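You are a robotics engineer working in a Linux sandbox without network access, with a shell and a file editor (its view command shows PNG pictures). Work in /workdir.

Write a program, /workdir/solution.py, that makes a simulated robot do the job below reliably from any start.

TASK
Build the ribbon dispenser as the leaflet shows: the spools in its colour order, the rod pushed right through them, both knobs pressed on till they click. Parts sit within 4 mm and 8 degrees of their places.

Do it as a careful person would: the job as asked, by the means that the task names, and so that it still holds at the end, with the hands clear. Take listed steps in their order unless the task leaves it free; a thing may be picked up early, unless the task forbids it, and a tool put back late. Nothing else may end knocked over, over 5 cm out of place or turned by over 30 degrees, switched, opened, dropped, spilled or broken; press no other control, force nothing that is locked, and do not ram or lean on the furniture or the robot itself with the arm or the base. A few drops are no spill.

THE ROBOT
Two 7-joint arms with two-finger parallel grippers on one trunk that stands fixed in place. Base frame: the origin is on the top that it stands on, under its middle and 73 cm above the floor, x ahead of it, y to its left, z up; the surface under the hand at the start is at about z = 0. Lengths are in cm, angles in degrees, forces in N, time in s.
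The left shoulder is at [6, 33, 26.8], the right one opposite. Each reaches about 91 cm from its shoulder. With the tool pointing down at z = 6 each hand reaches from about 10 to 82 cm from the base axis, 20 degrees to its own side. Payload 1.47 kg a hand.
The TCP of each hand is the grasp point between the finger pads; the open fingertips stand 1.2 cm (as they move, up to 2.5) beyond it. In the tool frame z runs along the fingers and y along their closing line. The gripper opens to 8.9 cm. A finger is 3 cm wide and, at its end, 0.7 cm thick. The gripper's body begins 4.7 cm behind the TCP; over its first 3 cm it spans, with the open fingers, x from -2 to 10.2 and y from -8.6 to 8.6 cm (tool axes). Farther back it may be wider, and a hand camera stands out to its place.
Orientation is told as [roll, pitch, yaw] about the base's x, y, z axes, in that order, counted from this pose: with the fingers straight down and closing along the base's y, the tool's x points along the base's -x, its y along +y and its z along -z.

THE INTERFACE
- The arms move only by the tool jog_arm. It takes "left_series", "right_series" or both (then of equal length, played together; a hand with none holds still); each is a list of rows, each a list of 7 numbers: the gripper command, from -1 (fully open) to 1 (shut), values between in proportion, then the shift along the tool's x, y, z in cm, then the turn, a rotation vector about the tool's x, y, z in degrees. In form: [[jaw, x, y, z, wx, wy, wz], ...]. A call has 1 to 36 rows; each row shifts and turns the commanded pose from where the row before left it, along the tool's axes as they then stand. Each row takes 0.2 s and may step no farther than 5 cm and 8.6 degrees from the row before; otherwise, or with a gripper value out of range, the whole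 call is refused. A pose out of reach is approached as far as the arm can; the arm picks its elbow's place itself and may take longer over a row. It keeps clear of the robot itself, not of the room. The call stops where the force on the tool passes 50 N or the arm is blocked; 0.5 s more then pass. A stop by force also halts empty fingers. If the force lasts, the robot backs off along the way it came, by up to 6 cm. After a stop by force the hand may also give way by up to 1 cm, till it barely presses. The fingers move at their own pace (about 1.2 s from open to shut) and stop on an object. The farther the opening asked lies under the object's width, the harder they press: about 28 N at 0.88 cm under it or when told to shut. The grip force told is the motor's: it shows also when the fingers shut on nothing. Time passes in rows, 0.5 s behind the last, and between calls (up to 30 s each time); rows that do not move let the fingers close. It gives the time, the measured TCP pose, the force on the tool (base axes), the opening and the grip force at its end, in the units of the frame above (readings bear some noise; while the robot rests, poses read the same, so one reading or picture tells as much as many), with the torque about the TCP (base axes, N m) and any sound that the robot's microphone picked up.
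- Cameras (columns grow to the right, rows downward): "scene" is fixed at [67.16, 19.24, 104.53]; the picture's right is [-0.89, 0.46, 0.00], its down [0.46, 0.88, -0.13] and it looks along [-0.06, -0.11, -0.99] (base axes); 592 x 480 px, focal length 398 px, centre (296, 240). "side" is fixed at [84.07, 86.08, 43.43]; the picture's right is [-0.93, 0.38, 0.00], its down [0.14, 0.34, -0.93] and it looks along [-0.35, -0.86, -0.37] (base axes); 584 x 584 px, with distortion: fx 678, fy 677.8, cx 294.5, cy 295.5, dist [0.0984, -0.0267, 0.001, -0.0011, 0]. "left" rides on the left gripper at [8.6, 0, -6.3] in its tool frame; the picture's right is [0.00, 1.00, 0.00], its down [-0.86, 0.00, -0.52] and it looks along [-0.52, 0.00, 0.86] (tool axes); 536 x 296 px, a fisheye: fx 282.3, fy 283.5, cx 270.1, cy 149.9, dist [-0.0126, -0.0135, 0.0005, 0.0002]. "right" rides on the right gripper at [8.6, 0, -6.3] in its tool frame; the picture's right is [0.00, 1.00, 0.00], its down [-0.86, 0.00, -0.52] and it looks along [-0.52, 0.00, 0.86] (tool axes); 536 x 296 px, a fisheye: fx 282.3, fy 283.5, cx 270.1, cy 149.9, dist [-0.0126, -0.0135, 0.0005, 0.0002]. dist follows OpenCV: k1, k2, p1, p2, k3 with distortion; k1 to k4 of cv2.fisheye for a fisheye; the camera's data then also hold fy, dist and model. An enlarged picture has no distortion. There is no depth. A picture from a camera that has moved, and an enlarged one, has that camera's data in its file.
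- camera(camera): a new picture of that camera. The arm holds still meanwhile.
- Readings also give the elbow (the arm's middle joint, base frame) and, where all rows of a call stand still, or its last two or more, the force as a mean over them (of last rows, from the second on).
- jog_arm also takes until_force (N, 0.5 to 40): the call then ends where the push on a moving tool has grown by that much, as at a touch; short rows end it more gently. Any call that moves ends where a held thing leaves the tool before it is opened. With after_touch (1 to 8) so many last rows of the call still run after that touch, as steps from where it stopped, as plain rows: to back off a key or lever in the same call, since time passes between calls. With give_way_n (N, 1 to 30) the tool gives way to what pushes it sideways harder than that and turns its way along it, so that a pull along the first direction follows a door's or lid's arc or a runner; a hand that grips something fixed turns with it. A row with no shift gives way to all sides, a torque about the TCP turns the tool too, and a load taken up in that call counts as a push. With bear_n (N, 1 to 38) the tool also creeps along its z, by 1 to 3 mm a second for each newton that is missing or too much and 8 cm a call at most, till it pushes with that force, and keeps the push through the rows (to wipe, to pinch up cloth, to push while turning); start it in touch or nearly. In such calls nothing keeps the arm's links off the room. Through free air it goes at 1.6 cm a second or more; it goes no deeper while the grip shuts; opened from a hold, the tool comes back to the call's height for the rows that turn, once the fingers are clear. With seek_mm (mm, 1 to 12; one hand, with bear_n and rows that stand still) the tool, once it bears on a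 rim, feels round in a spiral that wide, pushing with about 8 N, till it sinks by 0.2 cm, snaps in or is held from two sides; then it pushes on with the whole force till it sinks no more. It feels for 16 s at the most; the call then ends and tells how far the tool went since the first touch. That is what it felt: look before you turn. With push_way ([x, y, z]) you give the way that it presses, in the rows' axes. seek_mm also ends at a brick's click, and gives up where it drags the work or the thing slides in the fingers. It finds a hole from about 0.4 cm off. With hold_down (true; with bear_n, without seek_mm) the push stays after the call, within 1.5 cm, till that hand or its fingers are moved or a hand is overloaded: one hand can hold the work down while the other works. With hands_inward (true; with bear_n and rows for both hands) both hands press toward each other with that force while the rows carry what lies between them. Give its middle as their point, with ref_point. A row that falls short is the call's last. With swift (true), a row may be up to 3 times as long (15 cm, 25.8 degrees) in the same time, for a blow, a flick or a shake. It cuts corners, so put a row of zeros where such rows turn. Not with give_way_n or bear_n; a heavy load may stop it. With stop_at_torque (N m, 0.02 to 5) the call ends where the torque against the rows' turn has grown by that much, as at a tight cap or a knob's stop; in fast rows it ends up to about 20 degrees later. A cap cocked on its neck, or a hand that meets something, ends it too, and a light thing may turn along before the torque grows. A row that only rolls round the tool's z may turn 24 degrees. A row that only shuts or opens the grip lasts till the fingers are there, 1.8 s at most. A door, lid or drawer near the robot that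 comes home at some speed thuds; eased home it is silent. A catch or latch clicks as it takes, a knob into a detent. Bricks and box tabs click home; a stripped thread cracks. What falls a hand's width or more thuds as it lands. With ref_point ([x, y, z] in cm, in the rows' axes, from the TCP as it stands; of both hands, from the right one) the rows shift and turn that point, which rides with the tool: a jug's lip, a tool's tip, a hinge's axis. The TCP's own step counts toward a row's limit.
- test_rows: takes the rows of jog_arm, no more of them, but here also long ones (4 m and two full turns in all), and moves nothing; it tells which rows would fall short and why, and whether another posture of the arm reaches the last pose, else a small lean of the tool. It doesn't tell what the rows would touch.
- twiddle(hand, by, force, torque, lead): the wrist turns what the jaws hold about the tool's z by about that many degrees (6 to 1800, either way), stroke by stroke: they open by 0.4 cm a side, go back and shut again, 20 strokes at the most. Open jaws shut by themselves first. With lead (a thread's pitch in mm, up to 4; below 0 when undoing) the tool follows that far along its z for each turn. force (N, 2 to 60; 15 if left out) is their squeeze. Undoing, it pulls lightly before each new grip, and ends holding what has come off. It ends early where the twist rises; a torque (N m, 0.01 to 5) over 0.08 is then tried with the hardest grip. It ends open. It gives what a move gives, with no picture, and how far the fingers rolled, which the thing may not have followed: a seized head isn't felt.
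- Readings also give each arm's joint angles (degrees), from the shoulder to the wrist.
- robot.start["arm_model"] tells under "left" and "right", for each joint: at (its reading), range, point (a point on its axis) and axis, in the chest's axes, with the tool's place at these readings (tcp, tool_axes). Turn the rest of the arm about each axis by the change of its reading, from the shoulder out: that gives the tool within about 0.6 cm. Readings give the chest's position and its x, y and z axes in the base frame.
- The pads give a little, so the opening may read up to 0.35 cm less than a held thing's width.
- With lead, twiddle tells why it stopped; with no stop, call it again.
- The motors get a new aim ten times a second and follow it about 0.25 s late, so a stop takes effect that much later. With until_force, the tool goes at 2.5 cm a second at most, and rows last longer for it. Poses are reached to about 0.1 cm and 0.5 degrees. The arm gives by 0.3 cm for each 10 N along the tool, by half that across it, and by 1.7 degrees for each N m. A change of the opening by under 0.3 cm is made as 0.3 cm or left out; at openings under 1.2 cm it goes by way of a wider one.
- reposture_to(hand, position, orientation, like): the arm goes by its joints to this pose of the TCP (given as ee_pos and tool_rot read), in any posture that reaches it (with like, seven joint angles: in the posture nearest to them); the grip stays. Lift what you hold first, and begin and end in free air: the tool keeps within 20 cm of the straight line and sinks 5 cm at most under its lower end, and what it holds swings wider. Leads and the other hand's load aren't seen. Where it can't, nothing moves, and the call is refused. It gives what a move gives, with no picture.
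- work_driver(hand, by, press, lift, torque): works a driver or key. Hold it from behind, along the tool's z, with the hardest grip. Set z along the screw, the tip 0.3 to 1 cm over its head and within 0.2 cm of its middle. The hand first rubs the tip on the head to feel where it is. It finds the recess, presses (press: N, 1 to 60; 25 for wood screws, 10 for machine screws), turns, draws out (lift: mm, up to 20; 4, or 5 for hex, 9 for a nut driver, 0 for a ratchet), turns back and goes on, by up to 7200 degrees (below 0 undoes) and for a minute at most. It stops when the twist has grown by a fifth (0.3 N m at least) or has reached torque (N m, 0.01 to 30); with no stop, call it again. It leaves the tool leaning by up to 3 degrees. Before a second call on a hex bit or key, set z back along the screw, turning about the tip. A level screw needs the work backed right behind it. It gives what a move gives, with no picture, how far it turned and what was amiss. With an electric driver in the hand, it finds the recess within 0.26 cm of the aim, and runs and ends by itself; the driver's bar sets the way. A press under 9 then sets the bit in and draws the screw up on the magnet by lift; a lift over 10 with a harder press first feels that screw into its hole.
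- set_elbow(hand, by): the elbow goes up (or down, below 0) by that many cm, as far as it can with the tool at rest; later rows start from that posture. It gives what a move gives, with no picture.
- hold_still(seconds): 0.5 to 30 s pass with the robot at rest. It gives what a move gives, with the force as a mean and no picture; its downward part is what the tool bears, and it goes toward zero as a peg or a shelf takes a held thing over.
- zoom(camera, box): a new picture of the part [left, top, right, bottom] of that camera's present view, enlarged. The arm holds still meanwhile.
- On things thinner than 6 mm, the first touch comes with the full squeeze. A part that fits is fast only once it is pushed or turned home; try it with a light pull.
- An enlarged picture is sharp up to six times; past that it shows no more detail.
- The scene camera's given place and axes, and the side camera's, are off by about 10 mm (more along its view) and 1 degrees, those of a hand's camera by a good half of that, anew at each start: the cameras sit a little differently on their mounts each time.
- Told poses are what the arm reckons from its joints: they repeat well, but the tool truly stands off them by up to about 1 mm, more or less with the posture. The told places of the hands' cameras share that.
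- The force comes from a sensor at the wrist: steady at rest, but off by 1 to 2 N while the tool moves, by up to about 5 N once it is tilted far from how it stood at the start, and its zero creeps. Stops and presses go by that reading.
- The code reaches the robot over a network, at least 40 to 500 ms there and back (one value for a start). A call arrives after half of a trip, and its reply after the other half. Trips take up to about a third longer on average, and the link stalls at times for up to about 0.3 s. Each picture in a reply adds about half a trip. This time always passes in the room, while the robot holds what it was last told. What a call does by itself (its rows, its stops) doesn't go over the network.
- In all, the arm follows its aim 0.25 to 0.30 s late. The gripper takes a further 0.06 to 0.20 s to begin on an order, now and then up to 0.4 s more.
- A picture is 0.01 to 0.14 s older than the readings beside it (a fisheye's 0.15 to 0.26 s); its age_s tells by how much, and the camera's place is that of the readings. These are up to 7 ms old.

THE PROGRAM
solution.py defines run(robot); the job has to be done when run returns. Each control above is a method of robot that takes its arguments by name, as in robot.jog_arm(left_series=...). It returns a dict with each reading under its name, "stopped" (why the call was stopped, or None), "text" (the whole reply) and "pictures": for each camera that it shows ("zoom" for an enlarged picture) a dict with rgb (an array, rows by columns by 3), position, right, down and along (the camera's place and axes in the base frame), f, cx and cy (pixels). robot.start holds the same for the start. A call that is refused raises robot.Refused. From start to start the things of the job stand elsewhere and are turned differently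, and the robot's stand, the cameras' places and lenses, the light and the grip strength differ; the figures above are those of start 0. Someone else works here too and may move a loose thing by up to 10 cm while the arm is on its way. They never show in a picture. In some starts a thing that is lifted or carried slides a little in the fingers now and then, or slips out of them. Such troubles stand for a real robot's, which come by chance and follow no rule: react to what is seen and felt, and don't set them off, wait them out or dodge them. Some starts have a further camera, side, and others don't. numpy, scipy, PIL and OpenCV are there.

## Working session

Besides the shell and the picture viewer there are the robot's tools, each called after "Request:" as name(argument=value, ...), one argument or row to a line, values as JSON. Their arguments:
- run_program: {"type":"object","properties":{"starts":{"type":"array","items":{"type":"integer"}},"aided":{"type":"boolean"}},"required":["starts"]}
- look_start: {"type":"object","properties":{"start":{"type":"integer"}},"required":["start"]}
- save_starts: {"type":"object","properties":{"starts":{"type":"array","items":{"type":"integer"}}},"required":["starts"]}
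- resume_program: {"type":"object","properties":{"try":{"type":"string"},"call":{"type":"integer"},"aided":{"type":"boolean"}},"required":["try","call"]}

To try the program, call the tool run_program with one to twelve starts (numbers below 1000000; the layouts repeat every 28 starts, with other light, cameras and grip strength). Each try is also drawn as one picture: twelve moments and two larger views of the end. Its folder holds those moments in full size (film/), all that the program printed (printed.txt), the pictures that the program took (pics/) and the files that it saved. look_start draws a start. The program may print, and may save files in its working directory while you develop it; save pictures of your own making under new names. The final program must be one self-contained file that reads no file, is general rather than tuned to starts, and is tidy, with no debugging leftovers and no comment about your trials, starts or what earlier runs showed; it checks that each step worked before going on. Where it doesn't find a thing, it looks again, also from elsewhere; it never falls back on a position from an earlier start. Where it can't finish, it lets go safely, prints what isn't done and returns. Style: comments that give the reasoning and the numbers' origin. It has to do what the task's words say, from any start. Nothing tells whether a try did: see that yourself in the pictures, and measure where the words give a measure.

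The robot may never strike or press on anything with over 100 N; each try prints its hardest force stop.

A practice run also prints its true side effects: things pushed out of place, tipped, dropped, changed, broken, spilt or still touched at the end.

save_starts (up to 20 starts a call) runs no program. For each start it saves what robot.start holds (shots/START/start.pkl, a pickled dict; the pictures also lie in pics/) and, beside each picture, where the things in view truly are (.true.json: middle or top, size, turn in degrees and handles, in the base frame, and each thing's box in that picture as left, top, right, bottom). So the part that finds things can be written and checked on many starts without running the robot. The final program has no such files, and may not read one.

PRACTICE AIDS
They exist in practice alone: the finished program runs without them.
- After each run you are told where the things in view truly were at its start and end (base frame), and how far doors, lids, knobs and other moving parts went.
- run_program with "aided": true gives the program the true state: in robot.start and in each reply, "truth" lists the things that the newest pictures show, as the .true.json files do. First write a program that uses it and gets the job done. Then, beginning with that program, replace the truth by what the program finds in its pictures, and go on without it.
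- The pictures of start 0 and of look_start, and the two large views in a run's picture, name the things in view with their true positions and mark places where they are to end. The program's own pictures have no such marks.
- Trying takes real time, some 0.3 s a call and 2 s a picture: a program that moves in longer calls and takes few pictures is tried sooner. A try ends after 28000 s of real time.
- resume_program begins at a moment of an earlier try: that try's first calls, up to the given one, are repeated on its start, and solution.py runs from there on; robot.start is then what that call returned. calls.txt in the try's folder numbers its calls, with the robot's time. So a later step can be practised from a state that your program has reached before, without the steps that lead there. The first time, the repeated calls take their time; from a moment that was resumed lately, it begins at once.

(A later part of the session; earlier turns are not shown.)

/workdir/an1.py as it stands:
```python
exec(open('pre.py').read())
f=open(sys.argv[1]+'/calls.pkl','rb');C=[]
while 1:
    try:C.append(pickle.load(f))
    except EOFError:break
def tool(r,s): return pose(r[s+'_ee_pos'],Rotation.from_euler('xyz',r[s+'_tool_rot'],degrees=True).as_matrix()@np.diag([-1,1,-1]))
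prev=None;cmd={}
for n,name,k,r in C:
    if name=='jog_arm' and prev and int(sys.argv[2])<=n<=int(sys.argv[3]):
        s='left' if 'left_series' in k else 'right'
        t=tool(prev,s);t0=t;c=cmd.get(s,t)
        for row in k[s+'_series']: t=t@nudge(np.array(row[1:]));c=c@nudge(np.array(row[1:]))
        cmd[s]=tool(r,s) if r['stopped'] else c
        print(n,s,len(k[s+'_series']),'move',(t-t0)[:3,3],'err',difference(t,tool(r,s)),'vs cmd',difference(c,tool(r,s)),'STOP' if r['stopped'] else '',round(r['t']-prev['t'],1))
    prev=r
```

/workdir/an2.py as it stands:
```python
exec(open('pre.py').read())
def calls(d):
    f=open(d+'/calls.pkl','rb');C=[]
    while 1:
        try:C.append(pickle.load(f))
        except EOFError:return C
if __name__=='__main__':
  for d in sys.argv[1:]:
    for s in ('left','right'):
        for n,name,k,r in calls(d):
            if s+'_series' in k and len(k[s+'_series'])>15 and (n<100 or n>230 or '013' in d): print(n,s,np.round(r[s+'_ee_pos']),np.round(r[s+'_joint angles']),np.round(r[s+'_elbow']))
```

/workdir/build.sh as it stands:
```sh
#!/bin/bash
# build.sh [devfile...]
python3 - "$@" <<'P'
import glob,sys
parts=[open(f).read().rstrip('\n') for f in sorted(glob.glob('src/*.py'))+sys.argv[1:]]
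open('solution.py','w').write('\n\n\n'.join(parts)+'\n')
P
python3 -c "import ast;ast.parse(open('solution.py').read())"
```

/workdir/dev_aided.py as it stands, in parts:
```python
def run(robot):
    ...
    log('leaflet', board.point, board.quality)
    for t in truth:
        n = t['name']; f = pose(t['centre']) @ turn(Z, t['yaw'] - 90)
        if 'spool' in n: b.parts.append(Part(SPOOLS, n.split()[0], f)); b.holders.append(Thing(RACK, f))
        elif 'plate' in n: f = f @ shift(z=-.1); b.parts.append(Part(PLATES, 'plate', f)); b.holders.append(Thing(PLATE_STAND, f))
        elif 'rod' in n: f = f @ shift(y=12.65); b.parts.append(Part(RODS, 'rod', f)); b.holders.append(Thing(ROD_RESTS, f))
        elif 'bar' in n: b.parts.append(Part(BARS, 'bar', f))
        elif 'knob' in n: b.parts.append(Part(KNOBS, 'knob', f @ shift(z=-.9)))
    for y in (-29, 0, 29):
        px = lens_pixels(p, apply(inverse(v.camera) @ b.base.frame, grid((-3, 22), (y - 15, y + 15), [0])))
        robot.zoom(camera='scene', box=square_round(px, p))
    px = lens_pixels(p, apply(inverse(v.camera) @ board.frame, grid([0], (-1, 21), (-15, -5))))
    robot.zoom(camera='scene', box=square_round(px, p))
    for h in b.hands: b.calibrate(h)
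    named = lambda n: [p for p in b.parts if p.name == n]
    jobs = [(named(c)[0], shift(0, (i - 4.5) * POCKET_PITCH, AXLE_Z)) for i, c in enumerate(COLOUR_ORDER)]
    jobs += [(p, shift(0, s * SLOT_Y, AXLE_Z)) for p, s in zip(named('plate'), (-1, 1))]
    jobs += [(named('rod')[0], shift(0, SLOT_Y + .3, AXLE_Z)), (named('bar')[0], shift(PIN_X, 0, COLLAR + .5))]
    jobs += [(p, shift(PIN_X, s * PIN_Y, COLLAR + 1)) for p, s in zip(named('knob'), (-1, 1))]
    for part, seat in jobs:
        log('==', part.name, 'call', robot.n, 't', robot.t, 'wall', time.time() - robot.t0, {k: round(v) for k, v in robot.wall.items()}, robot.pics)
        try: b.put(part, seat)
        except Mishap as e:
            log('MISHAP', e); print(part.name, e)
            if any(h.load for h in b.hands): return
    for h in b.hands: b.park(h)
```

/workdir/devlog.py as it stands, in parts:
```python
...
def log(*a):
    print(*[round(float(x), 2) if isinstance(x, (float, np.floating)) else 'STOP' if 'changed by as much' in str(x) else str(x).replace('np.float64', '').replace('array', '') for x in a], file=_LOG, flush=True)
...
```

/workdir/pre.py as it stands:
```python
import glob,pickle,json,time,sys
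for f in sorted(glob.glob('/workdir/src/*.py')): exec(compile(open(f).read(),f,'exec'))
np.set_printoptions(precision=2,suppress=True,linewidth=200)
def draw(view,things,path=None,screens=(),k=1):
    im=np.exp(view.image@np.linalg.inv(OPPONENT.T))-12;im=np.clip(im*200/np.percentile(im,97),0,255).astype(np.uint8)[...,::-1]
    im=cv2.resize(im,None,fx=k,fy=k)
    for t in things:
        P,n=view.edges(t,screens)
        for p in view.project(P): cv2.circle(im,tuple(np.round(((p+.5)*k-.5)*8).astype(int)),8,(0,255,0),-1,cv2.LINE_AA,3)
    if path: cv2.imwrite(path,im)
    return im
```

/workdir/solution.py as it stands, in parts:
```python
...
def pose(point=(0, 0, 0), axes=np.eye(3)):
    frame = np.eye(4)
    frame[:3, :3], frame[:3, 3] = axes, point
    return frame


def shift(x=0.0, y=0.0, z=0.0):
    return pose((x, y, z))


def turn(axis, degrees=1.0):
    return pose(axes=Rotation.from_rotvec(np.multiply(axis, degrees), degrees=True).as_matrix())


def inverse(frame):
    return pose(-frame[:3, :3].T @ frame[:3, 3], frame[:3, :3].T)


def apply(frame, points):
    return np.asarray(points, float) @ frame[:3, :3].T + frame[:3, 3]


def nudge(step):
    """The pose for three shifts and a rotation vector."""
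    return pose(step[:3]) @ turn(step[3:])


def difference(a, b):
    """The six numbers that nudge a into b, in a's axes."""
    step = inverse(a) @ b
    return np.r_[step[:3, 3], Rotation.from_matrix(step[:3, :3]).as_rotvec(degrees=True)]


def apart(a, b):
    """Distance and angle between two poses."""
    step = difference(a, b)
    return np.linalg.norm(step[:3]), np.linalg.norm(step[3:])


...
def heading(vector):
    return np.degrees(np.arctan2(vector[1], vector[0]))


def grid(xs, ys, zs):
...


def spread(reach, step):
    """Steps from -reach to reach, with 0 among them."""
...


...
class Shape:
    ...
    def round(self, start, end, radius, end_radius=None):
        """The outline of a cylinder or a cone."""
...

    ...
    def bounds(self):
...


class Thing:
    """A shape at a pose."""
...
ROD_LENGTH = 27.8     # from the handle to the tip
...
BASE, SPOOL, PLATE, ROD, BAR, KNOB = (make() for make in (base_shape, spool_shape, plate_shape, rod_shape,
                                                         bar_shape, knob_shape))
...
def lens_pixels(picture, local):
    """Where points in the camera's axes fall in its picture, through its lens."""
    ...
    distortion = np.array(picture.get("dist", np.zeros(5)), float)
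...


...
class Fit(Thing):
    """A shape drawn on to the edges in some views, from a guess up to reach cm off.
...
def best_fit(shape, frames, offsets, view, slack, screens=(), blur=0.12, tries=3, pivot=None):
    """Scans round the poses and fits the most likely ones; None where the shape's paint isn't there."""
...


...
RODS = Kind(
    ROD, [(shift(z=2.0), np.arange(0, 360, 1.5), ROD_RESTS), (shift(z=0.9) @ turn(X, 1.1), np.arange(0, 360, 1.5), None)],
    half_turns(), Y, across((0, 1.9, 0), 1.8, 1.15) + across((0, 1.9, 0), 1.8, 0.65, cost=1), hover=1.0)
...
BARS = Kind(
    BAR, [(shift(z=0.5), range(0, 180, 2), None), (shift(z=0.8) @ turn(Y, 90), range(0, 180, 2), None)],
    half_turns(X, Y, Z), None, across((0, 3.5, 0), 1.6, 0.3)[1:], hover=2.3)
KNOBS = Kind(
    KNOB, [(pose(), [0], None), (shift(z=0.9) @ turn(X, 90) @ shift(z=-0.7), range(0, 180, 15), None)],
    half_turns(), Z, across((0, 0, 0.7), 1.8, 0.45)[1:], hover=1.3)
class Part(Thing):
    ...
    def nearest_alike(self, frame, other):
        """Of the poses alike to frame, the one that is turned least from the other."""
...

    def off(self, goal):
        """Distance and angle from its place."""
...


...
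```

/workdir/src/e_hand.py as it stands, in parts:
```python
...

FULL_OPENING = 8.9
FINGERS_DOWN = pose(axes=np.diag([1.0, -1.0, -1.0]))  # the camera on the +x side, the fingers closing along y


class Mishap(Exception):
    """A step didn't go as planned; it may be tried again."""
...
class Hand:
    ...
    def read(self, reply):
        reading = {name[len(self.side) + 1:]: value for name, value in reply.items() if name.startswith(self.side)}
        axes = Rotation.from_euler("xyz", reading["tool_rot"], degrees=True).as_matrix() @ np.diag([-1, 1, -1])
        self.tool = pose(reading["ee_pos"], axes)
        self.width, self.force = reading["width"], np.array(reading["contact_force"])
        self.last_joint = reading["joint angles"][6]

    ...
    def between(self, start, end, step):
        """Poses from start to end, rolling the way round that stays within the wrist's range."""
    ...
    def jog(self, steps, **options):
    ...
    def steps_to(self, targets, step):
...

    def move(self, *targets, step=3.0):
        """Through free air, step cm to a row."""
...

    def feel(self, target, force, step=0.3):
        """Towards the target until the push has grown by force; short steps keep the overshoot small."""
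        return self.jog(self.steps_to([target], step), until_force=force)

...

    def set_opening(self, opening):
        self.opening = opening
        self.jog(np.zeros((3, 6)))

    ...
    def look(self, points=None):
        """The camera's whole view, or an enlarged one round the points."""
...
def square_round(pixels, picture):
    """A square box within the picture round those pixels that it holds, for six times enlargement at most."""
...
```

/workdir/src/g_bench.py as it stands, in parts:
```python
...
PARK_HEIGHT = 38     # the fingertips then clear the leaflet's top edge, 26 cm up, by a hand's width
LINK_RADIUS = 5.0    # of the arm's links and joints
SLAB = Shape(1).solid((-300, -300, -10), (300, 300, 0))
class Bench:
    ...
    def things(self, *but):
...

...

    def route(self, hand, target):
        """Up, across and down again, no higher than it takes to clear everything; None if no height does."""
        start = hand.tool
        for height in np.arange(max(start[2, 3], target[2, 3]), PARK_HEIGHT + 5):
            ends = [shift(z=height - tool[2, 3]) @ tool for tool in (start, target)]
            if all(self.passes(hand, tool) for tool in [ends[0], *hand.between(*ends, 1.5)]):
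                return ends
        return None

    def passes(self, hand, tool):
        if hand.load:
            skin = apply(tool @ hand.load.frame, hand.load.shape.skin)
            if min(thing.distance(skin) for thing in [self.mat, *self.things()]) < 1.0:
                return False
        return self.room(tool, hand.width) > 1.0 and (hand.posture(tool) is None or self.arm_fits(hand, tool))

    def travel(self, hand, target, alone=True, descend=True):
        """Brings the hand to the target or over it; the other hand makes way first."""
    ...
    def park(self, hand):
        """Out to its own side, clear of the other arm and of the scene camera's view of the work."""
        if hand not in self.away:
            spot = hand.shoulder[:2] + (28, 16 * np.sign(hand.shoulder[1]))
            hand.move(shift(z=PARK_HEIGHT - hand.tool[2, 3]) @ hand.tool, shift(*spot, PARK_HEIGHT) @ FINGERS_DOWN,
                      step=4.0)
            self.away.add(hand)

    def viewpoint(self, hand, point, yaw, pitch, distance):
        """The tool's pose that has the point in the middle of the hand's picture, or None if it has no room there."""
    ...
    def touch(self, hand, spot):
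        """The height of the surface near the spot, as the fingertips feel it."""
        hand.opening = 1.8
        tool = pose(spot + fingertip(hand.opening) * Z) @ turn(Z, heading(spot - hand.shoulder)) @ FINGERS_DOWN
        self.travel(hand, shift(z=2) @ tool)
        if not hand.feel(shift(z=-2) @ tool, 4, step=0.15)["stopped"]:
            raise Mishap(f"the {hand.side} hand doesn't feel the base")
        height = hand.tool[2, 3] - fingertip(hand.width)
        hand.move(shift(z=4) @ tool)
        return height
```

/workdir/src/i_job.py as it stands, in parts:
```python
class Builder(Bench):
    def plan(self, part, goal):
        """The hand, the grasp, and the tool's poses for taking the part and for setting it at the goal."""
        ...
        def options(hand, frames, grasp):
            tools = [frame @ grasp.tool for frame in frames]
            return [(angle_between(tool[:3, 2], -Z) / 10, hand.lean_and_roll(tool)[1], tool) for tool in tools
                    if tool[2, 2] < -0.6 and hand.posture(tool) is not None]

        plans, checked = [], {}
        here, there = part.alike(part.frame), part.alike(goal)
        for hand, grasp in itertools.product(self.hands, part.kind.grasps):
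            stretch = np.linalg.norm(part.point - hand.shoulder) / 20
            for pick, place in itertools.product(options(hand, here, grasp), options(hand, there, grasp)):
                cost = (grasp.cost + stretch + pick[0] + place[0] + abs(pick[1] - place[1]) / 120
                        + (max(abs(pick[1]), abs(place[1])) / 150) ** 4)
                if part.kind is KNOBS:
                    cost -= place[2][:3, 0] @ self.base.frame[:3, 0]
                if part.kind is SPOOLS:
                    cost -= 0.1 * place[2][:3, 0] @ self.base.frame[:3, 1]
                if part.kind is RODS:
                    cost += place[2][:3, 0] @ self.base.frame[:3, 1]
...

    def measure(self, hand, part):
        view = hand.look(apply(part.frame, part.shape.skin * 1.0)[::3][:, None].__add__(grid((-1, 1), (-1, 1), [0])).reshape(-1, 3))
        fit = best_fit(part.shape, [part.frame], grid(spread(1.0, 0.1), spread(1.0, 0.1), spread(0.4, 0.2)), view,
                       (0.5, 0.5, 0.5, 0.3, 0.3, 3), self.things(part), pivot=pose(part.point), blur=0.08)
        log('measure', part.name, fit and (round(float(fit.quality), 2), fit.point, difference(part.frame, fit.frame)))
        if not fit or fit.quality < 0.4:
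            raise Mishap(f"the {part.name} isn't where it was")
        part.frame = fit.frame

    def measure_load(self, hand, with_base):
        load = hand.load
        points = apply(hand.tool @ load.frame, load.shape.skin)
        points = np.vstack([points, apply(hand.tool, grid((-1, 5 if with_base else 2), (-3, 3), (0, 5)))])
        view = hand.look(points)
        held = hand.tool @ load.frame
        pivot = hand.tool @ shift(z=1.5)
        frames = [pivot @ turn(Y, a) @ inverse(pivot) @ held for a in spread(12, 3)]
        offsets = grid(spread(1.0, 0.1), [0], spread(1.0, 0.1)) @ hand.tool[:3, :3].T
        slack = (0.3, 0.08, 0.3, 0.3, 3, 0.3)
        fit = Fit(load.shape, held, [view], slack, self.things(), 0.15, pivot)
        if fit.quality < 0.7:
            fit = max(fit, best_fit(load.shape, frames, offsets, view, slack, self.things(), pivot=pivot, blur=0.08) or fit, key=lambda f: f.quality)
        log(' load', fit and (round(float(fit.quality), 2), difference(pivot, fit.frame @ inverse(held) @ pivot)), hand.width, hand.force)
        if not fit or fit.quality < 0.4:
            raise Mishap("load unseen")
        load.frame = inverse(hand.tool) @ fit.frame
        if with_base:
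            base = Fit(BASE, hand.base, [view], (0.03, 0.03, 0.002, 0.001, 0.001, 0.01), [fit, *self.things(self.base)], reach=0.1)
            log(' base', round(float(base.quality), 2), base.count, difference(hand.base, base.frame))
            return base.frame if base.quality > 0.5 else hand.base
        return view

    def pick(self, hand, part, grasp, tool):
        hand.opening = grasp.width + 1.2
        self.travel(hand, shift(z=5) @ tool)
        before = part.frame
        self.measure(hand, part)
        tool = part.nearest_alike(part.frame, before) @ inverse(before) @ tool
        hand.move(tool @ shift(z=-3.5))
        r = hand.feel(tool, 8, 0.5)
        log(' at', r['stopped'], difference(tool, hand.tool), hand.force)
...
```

View /workdir/v/m.png

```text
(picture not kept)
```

```bash
cd /workdir && python3 an1.py runs/013_start4 41 46; python3 an1.py runs/011_start4 27 31; python3 - <<'E'
exec(open('/workdir/an2.py').read().split("if __name__")[0])
for n,name,k,r in calls('runs/013_start4'):
    if n in (41,42,43,44): print(n,{a:b for a,b in k.items() if 'series' not in a},r['right_ee_pos'],r['right_contact_force'],r['right_width'],r['right_gripper_force'])
print(r.keys())
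E
```

```text
41 right 12 move [-0.01 -0.02 -2.4 ] err [ 0.01  0.01 -1.28  0.09  0.04  0.  ] vs cmd [ 0.01  0.01 -1.28  0.09  0.04  0.  ] STOP 2.3
42 right 5 move [0. 0. 0.] err [ 0.04  0.03  0.93 -0.2   0.1   0.1 ] vs cmd [ 0.04  0.03  0.93 -0.2   0.1   0.1 ]  1.7
43 right 3 move [0. 0. 0.] err [-0.01  0.    0.    0.   -0.1   0.  ] vs cmd [ 0.03  0.03  0.93 -0.2   0.    0.1 ]  2.2
44 right 4 move [0.   0.05 5.  ] err [-0.11 -0.01  0.62 -0.1   0.06  0.  ] vs cmd [-0.08  0.01  1.55 -0.3   0.07  0.1 ]  1.6
45 right 1 move [0.01 0.12 0.62] err [ 0.02 -0.03 -0.03  0.    0.   -0.  ] vs cmd [-0.07 -0.02  1.52 -0.3   0.07  0.1 ]  0.9
29 left 14 move [-0.6  -6.97 -4.47] err [ 0.02  0.04 -0.07 -0.45 -0.09 -0.25] vs cmd [ 0.02  0.04 -0.07 -0.45 -0.09 -0.25]  5.0
30 left 28 move [ 0.01  0.05 -4.09] err [ 0.12  0.04 -2.42 -0.3   0.   -0.03] vs cmd [ 0.14  0.09 -2.48 -0.75 -0.09 -0.27] STOP 3.4
31 left 8 move [0. 0. 0.] err [-0.03 -0.    0.01  0.    0.   -0.1 ] vs cmd [-0.03 -0.    0.01  0.    0.   -0.1 ]  2.4
41 {'until_force': 4} [41.14, 11.44, 6.73] [0.2, 1.1, -0.6] 5.61 24.9
42 {'bear_n': 10, 'push_way': [0.010471784116245794, 0.0034904600205918597, 0.9999390773573495]} [41.17, 11.47, 5.8] [-2.9, -3.0, 11.2] 5.61 25.0
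43 {} [41.17, 11.46, 5.8] [0.5, 0.0, 0.1] 6.4 0.0
44 {} [41.16, 11.39, 10.18] [0.5, 0.1, 0.1] 6.4 0.1
dict_keys(['stopped', 'text', 't', 'left_ee_pos', 'left_tool_rot', 'left_contact_force', 'left_ft_torque', 'left_width', 'left_gripper_force', 'left_joint angles', 'left_elbow', 'left hand out of reach, approached as far as the arm can', 'right_ee_pos', 'right_tool_rot', 'right_contact_force', 'right_ft_torque', 'right_width', 'right_gripper_force', 'right_joint angles', 'right_elbow', "left joints allow a turn about the tool's z of", 'chest position', 'chest axes'])
```

```bash
cd /workdir && python3 - <<'E'
s=open('src/e_hand.py').read()
a=s.index("    def feel(self, target"); b=s.index("    def set_opening(self")
s=s[:a]+'''    def settle(self, target, lever):
        """Goes by the readings till points as far as lever from the TCP are within 0.8 mm; small steps may stick."""
        for _ in range(4):
            distance, angle = apart(self.tool, target)
            if np.hypot(distance, lever * np.radians(angle)) < 0.08:
                break
            self.move(target, step=1.0)
            self.aim = self.aim @ nudge(0.5 * difference(self.aim, self.tool))

    def feel(self, *targets, force, step=0.3):
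        """Towards the targets; True if the push grew by force on the way. Short steps keep the overshoot small."""
        stopped = self.jog(self.steps_to(targets, step), until_force=force)["stopped"]
        if stopped and "force" not in stopped:
            raise Mishap(f"the {self.side} arm fell short: {stopped}")
        return bool(stopped)

    def press(self, force, seconds=1.0, **options):
        """Pushes down with the force, then eases off by the arm's give of 0.3 cm to 10 N."""
        way = [float(value) for value in -self.tool[2, :3]]
        reply = self.jog(np.zeros((round(seconds / 0.2), 6)), bear_n=force, push_way=way, **options)
        log('  pressed', self.tool[:3, 3], self.force)
        for _ in range(5):
            if self.force[2] > 3:
                self.jog([np.r_[0.03 * self.force[2] * self.tool[2, :3], 0, 0, 0]])
        log('  eased', self.tool[:3, 3], self.force)
        self.aim = self.tool
        return reply

'''+s[b:]
s=s.replace("""        self.last_joint = reading["joint angles"][6]""","""        self.joints = np.array(reading["joint angles"])""").replace("self.last_joint","self.joints[6]")
s=s.replace('''    def set_opening(self''','''    def straighten(self, joints):
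        """The elbow wanders outward from trip to trip, till a joint meets its stop; this takes it back."""
        if np.abs(self.joints - joints).max() > 35:
            angles = Rotation.from_matrix(self.tool[:3, :3] @ TOOL_AT_ZERO).as_euler("xyz", degrees=True)
            self.read(self.robot.reposture_to(hand=self.side, position=self.tool[:3, 3].tolist(),
                                              orientation=angles.tolist(), like=list(joints)))
            self.aim = self.tool
            log('  straightened', self.joints)

    def set_opening(self''')
s=s.replace(".as_matrix() @ np.diag([-1, 1, -1])",".as_matrix() @ TOOL_AT_ZERO").replace("FULL_OPENING = 8.9\n","FULL_OPENING = 8.9\nTOOL_AT_ZERO = np.diag([-1.0, 1.0, -1.0])             # the tool's axes where its angles read zero\n")
open('src/e_hand.py','w').write(s)

s=open('src/g_bench.py').read()
s=s.replace('if not hand.feel(shift(z=-2) @ tool, 4, step=0.15)["stopped"]:','if not hand.feel(shift(z=-2) @ tool, force=4, step=0.15):')
a=s.index("    def route(self"); b=s.index("    def passes(self")
s=s[:a]+'''    def route(self, hand, target):
        """Up, across and down again, no higher than it takes to clear everything; None if no height does."""
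        start = hand.tool
        for height in np.arange(min(max(start[2, 3], target[2, 3]), 20), PARK_HEIGHT + 5):
            ends = [shift(z=max(height - tool[2, 3], 0)) @ tool for tool in (start, target)]
            if all(self.passes(hand, tool) for tool in [ends[0], *hand.between(*ends, 1.5)]):
                return ends
        return None

'''+s[b:]
a=s.index("            hand.move(shift(z=PARK_HEIGHT - hand.tool"); b=s.index("            self.away.add(hand)")
s=s[:a]+'''            target = shift(*spot, PARK_HEIGHT) @ FINGERS_DOWN
            ends = self.route(hand, target) if self.leaflet else None
            hand.move(*ends or (shift(z=PARK_HEIGHT - hand.tool[2, 3]) @ hand.tool, target), step=4.0)
            hand.straighten(PARK_JOINTS)
'''+s[b:]
s=s.replace("LINK_RADIUS = 5.0 ","PARK_JOINTS = (-30, -30, 0, 120, 0, 90, -30)  # with the elbow straight up\nLINK_RADIUS = 5.0 ")
open('src/g_bench.py','w').write(s)

s=open('src/i_job.py').read()
s=s.replace("""            stretch = np.linalg.norm(part.point - hand.shoulder) / 20
""","""            stretch = np.linalg.norm((apply(goal, 30 * Y) if part.kind is RODS else part.point) - hand.shoulder) / 10
""")
a=s.index("    def measure(self")
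s=s[:a]+'''    def measure(self, hand, part):
        skin = apply(part.frame, part.shape.skin)
        skin = skin[np.linalg.norm((skin - hand.tool[:3, 3])[:, :2], axis=1) < 11]
        view = hand.look(np.vstack([skin + offset for offset in grid((-1, 1), (-1, 1), [0])]))
        fit = best_fit(part.shape, [part.frame], grid(spread(1.0, 0.1), spread(1.0, 0.1), spread(0.4, 0.2)), view,
                       (0.5, 0.5, 0.5, 0.3, 0.3, 3), self.things(part), pivot=pose(part.point), blur=0.08)
        log('measure', part.name, fit and (round(float(fit.quality), 2), fit.point, difference(part.frame, fit.frame)))
        if not fit or fit.quality < 0.4:
            raise Mishap(f"the {part.name} isn't where it was")
        part.frame = fit.frame

    def measure_load(self, hand):
        load = hand.load
        held, pivot = hand.tool @ load.frame, hand.tool @ shift(z=1.5)
        view = hand.look(np.vstack([apply(held, load.shape.skin), apply(hand.tool, grid((-1, 5), (-3, 3), (0, 5)))]))
        held, pivot = hand.tool @ load.frame, hand.tool @ shift(z=1.5)
        slack = (0.3, 0.08, 0.3, 0.3, 3, 0.3)
        fit = Fit(load.shape, held, [view], slack, self.things(), 0.15, pivot)
        if fit.quality < 0.65:
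            frames = [pivot @ turn(Y, angle) @ inverse(pivot) @ held for angle in spread(24, 2)]
            offsets = grid(spread(1.5, 0.1), [0], spread(1.5, 0.1)) @ hand.tool[:3, :3].T
            other = best_fit(load.shape, frames, offsets, view, slack, self.things(), pivot=pivot, blur=0.08)
            fit = other if other and other.quality > fit.quality + 0.05 else fit
        log(' load', round(float(fit.quality), 2), difference(pivot, fit.frame @ inverse(held) @ pivot), hand.width, hand.force)
        if fit.quality < 0.4:
            raise Mishap("load unseen")
        load.frame = inverse(hand.tool) @ fit.frame
        return view

    def measure_base(self, hand, view):
        screens = [Thing(hand.load.shape, hand.tool @ hand.load.frame), *self.things(self.base)]
        base = best_fit(BASE, [hand.base], grid(spread(0.3, 0.03), spread(0.3, 0.03), [0]), view,
                        (0.05, 0.05, 0.01, 0.001, 0.001, 0.05), screens, 0.03, pivot=pose(hand.tool[:3, 3]))
        log(' base', base and (round(float(base.quality), 2), base.count, difference(hand.base, base.frame)))
        return base.frame if base and base.quality > 0.55 else hand.base

    def pick(self, hand, part, grasp, tool):
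        hand.opening = grasp.width + 1.2
        self.travel(hand, tool @ shift(z=-5))
        before = part.frame
        self.measure(hand, part)
        tool = part.nearest_alike(part.frame, before) @ inverse(before) @ tool
        if hand.feel(tool @ shift(z=-4), tool, force=8, step=0.5):
            raise Mishap(f"the fingers met something on the way to the {part.name}")
        log(' at', difference(tool, hand.tool), hand.force)
        hand.set_opening(grasp.width - 1.0)
        log(' grip', hand.width, hand.force)
        if abs(hand.width - grasp.width + 0.1) > 0.3:
            raise Mishap("missed")
        hand.load, part.frame = Thing(part.shape, inverse(hand.tool) @ part.frame), None
        hand.move(shift(z=2.5) @ hand.aim, step=0.6)

    def tool_for(self, hand, part, goal, near):
        return part.nearest_alike(goal, near @ hand.load.frame) @ inverse(hand.load.frame)

    def lower(self, hand, part, seat, place):
        up = shift(z=part.kind.hover)
        peek = shift(*hand.base[:3, 0] * (2.5 if part.kind is BARS else 0)) @ up
        place = self.tool_for(hand, part, hand.base @ seat, place)
        self.travel(hand, shift(z=1) @ peek @ place, descend=False)
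        for x, y in ((0, 0), (0, 0), (0.08, 0.08), (-0.08, -0.08), (0.08, -0.08), (-0.08, 0.08)):
            if hand.feel(peek @ place, force=6, step=0.5):
                hand.move(shift(z=1) @ hand.tool)
            goal = shift(x, y) @ self.measure_base(hand, self.measure_load(hand)) @ seat
            place = self.tool_for(hand, part, goal, place)
            hand.settle(shift(z=max(part.kind.hover, hand.tool[2, 3] - place[2, 3])) @ place, part.shape.bounds.half.max())
            log(' hover', difference(up @ place, hand.tool))
            hand.feel(shift(z=place[2, 3] - hand.tool[2, 3] - 0.4) @ hand.aim, force=4, step=0.2)
            log(' down', difference(place, hand.tool), hand.force)
            if hand.tool[2, 3] > place[2, 3] + 0.2:
                hand.press(36 if part.kind is KNOBS else 10, 2.0)
                log(' press', difference(place, hand.tool), hand.force)
            if hand.tool[2, 3] < place[2, 3] + 0.5:
                return
            hand.move(up @ place, step=0.5)
        raise Mishap(f"the {part.name} doesn't go in")

    def thread(self, hand, part, seat, place):
        goal, out = hand.base @ seat, shift(y=ROD_LENGTH + 1.5)
        self.measure_load(hand)
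        self.travel(hand, self.tool_for(hand, part, goal @ out, place))
        helper = next(h for h in self.hands if h is not hand)
        spot = apply(goal, 2 * Y)
        tools = [self.viewpoint(helper, spot, heading(goal[:3, 0]) + yaw, 20, 20) for yaw in (0, -30, 180, 210)]
        self.travel(helper, next(t for t in tools if t is not None), alone=False)
        for attempt in range(4):
            view = self.measure_load(hand)
            other = helper.look(apply(goal, grid((-3, 3), (-3, 10), (-2, 2))))
            held = hand.tool @ hand.load.frame
            fit = Fit(ROD, held, [view, other], (0.1, 0.05, 0.1, 0.1, 1, 0.3), self.things(), reach=0.4, pivot=hand.tool)
            log(' rod', fit.quality, apply(inverse(goal), apply(held, -ROD_LENGTH * Y)), apply(inverse(goal), apply(fit.frame, -ROD_LENGTH * Y)))
            hand.load.frame = inverse(hand.tool) @ fit.frame
            hand.settle(self.tool_for(hand, part, goal @ out, place), 15)
            if not hand.feel(self.tool_for(hand, part, goal @ shift(y=ROD_LENGTH - 2), place), force=6, step=0.25):
                break
            hand.move(self.tool_for(hand, part, goal @ out, place), step=0.5)
        self.park(helper)
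        for y, step in ((2, 0.5), (-0.3, 0.15)):
            place = self.tool_for(hand, part, goal @ shift(y=y), place)
            stopped = hand.feel(place, force=10 if y > 0 else 4, step=step)
            log(' push', stopped, difference(place, hand.tool), hand.force)
        if apart(place, hand.tool)[0] > 0.6: raise Mishap('rod stuck')

    def let_go(self, hand, part):
        part.frame, hand.load = hand.tool @ hand.load.frame, None
        hand.set_opening(hand.width + 0.8)
        hand.move(hand.tool @ shift(z=-5), step=1.5)

    def put(self, part, seat):
        hand, grasp, tool, place = self.plan(part, self.base.frame @ seat)
        self.pick(hand, part, grasp, tool)
        (self.thread if part.kind is RODS else self.lower)(hand, part, seat, place)
        self.let_go(hand, part)
        goal = hand.base @ seat
        part.frame = part.nearest_alike(goal, part.frame)
        self.measure(hand, part)
        log(' OFF', part.name, part.off(goal), apply(inverse(goal), part.point))
        if part.kind is KNOBS:
            hand.opening = 0
            hand.feel(shift(z=-5) @ hand.tool, force=4, step=0.3)
            log(' top', hand.tool[2, 3] - goal[2, 3], hand.width)
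            hand.press(38, 2.0)
            log(' top', hand.tool[2, 3] - goal[2, 3])
            hand.move(shift(z=4) @ hand.tool)
'''
open('src/i_job.py','w').write(s)

s=open('dev_aided.py').read()
a=s.index("    for y in (-29"); b=s.index("    px = lens_pixels(p, apply(inverse(v.camera) @ board.frame")
s=s[:a]+'''    def tiles():
        for y in (-29, 0, 29):
            px = lens_pixels(p, apply(inverse(v.camera) @ b.base.frame, grid((-3, 22), (y - 15, y + 15), [0])))
            robot.zoom(camera='scene', box=square_round(px, p))
    tiles()
'''+s[b:]
a=s.index("        try: b.put")
s=s[:a]+'''        try: b.put(part, seat)
        except Exception as e:
            log('MISHAP', e, robot.n); print(part.name, str(e)[:150])
            if not isinstance(e, Mishap): log(traceback.format_exc())
            for h in b.hands:
                if h not in b.away: robot.camera(camera=h.side)
                if h.load and h.width > h.opening + 0.4: return
                h.load = None; b.park(h)
            tiles()
            log([t for t in robot.truth if part.name in t['name']])
            part.frame = None
    for h in b.hands: b.park(h)
    tiles()
'''
open('dev_aided.py','w').write(s)
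E
./build.sh devlog.py dev_aided.py; python3 -m pyflakes solution.py 2>&1 | head
```

```text
python3.13: No module named pyflakes
```

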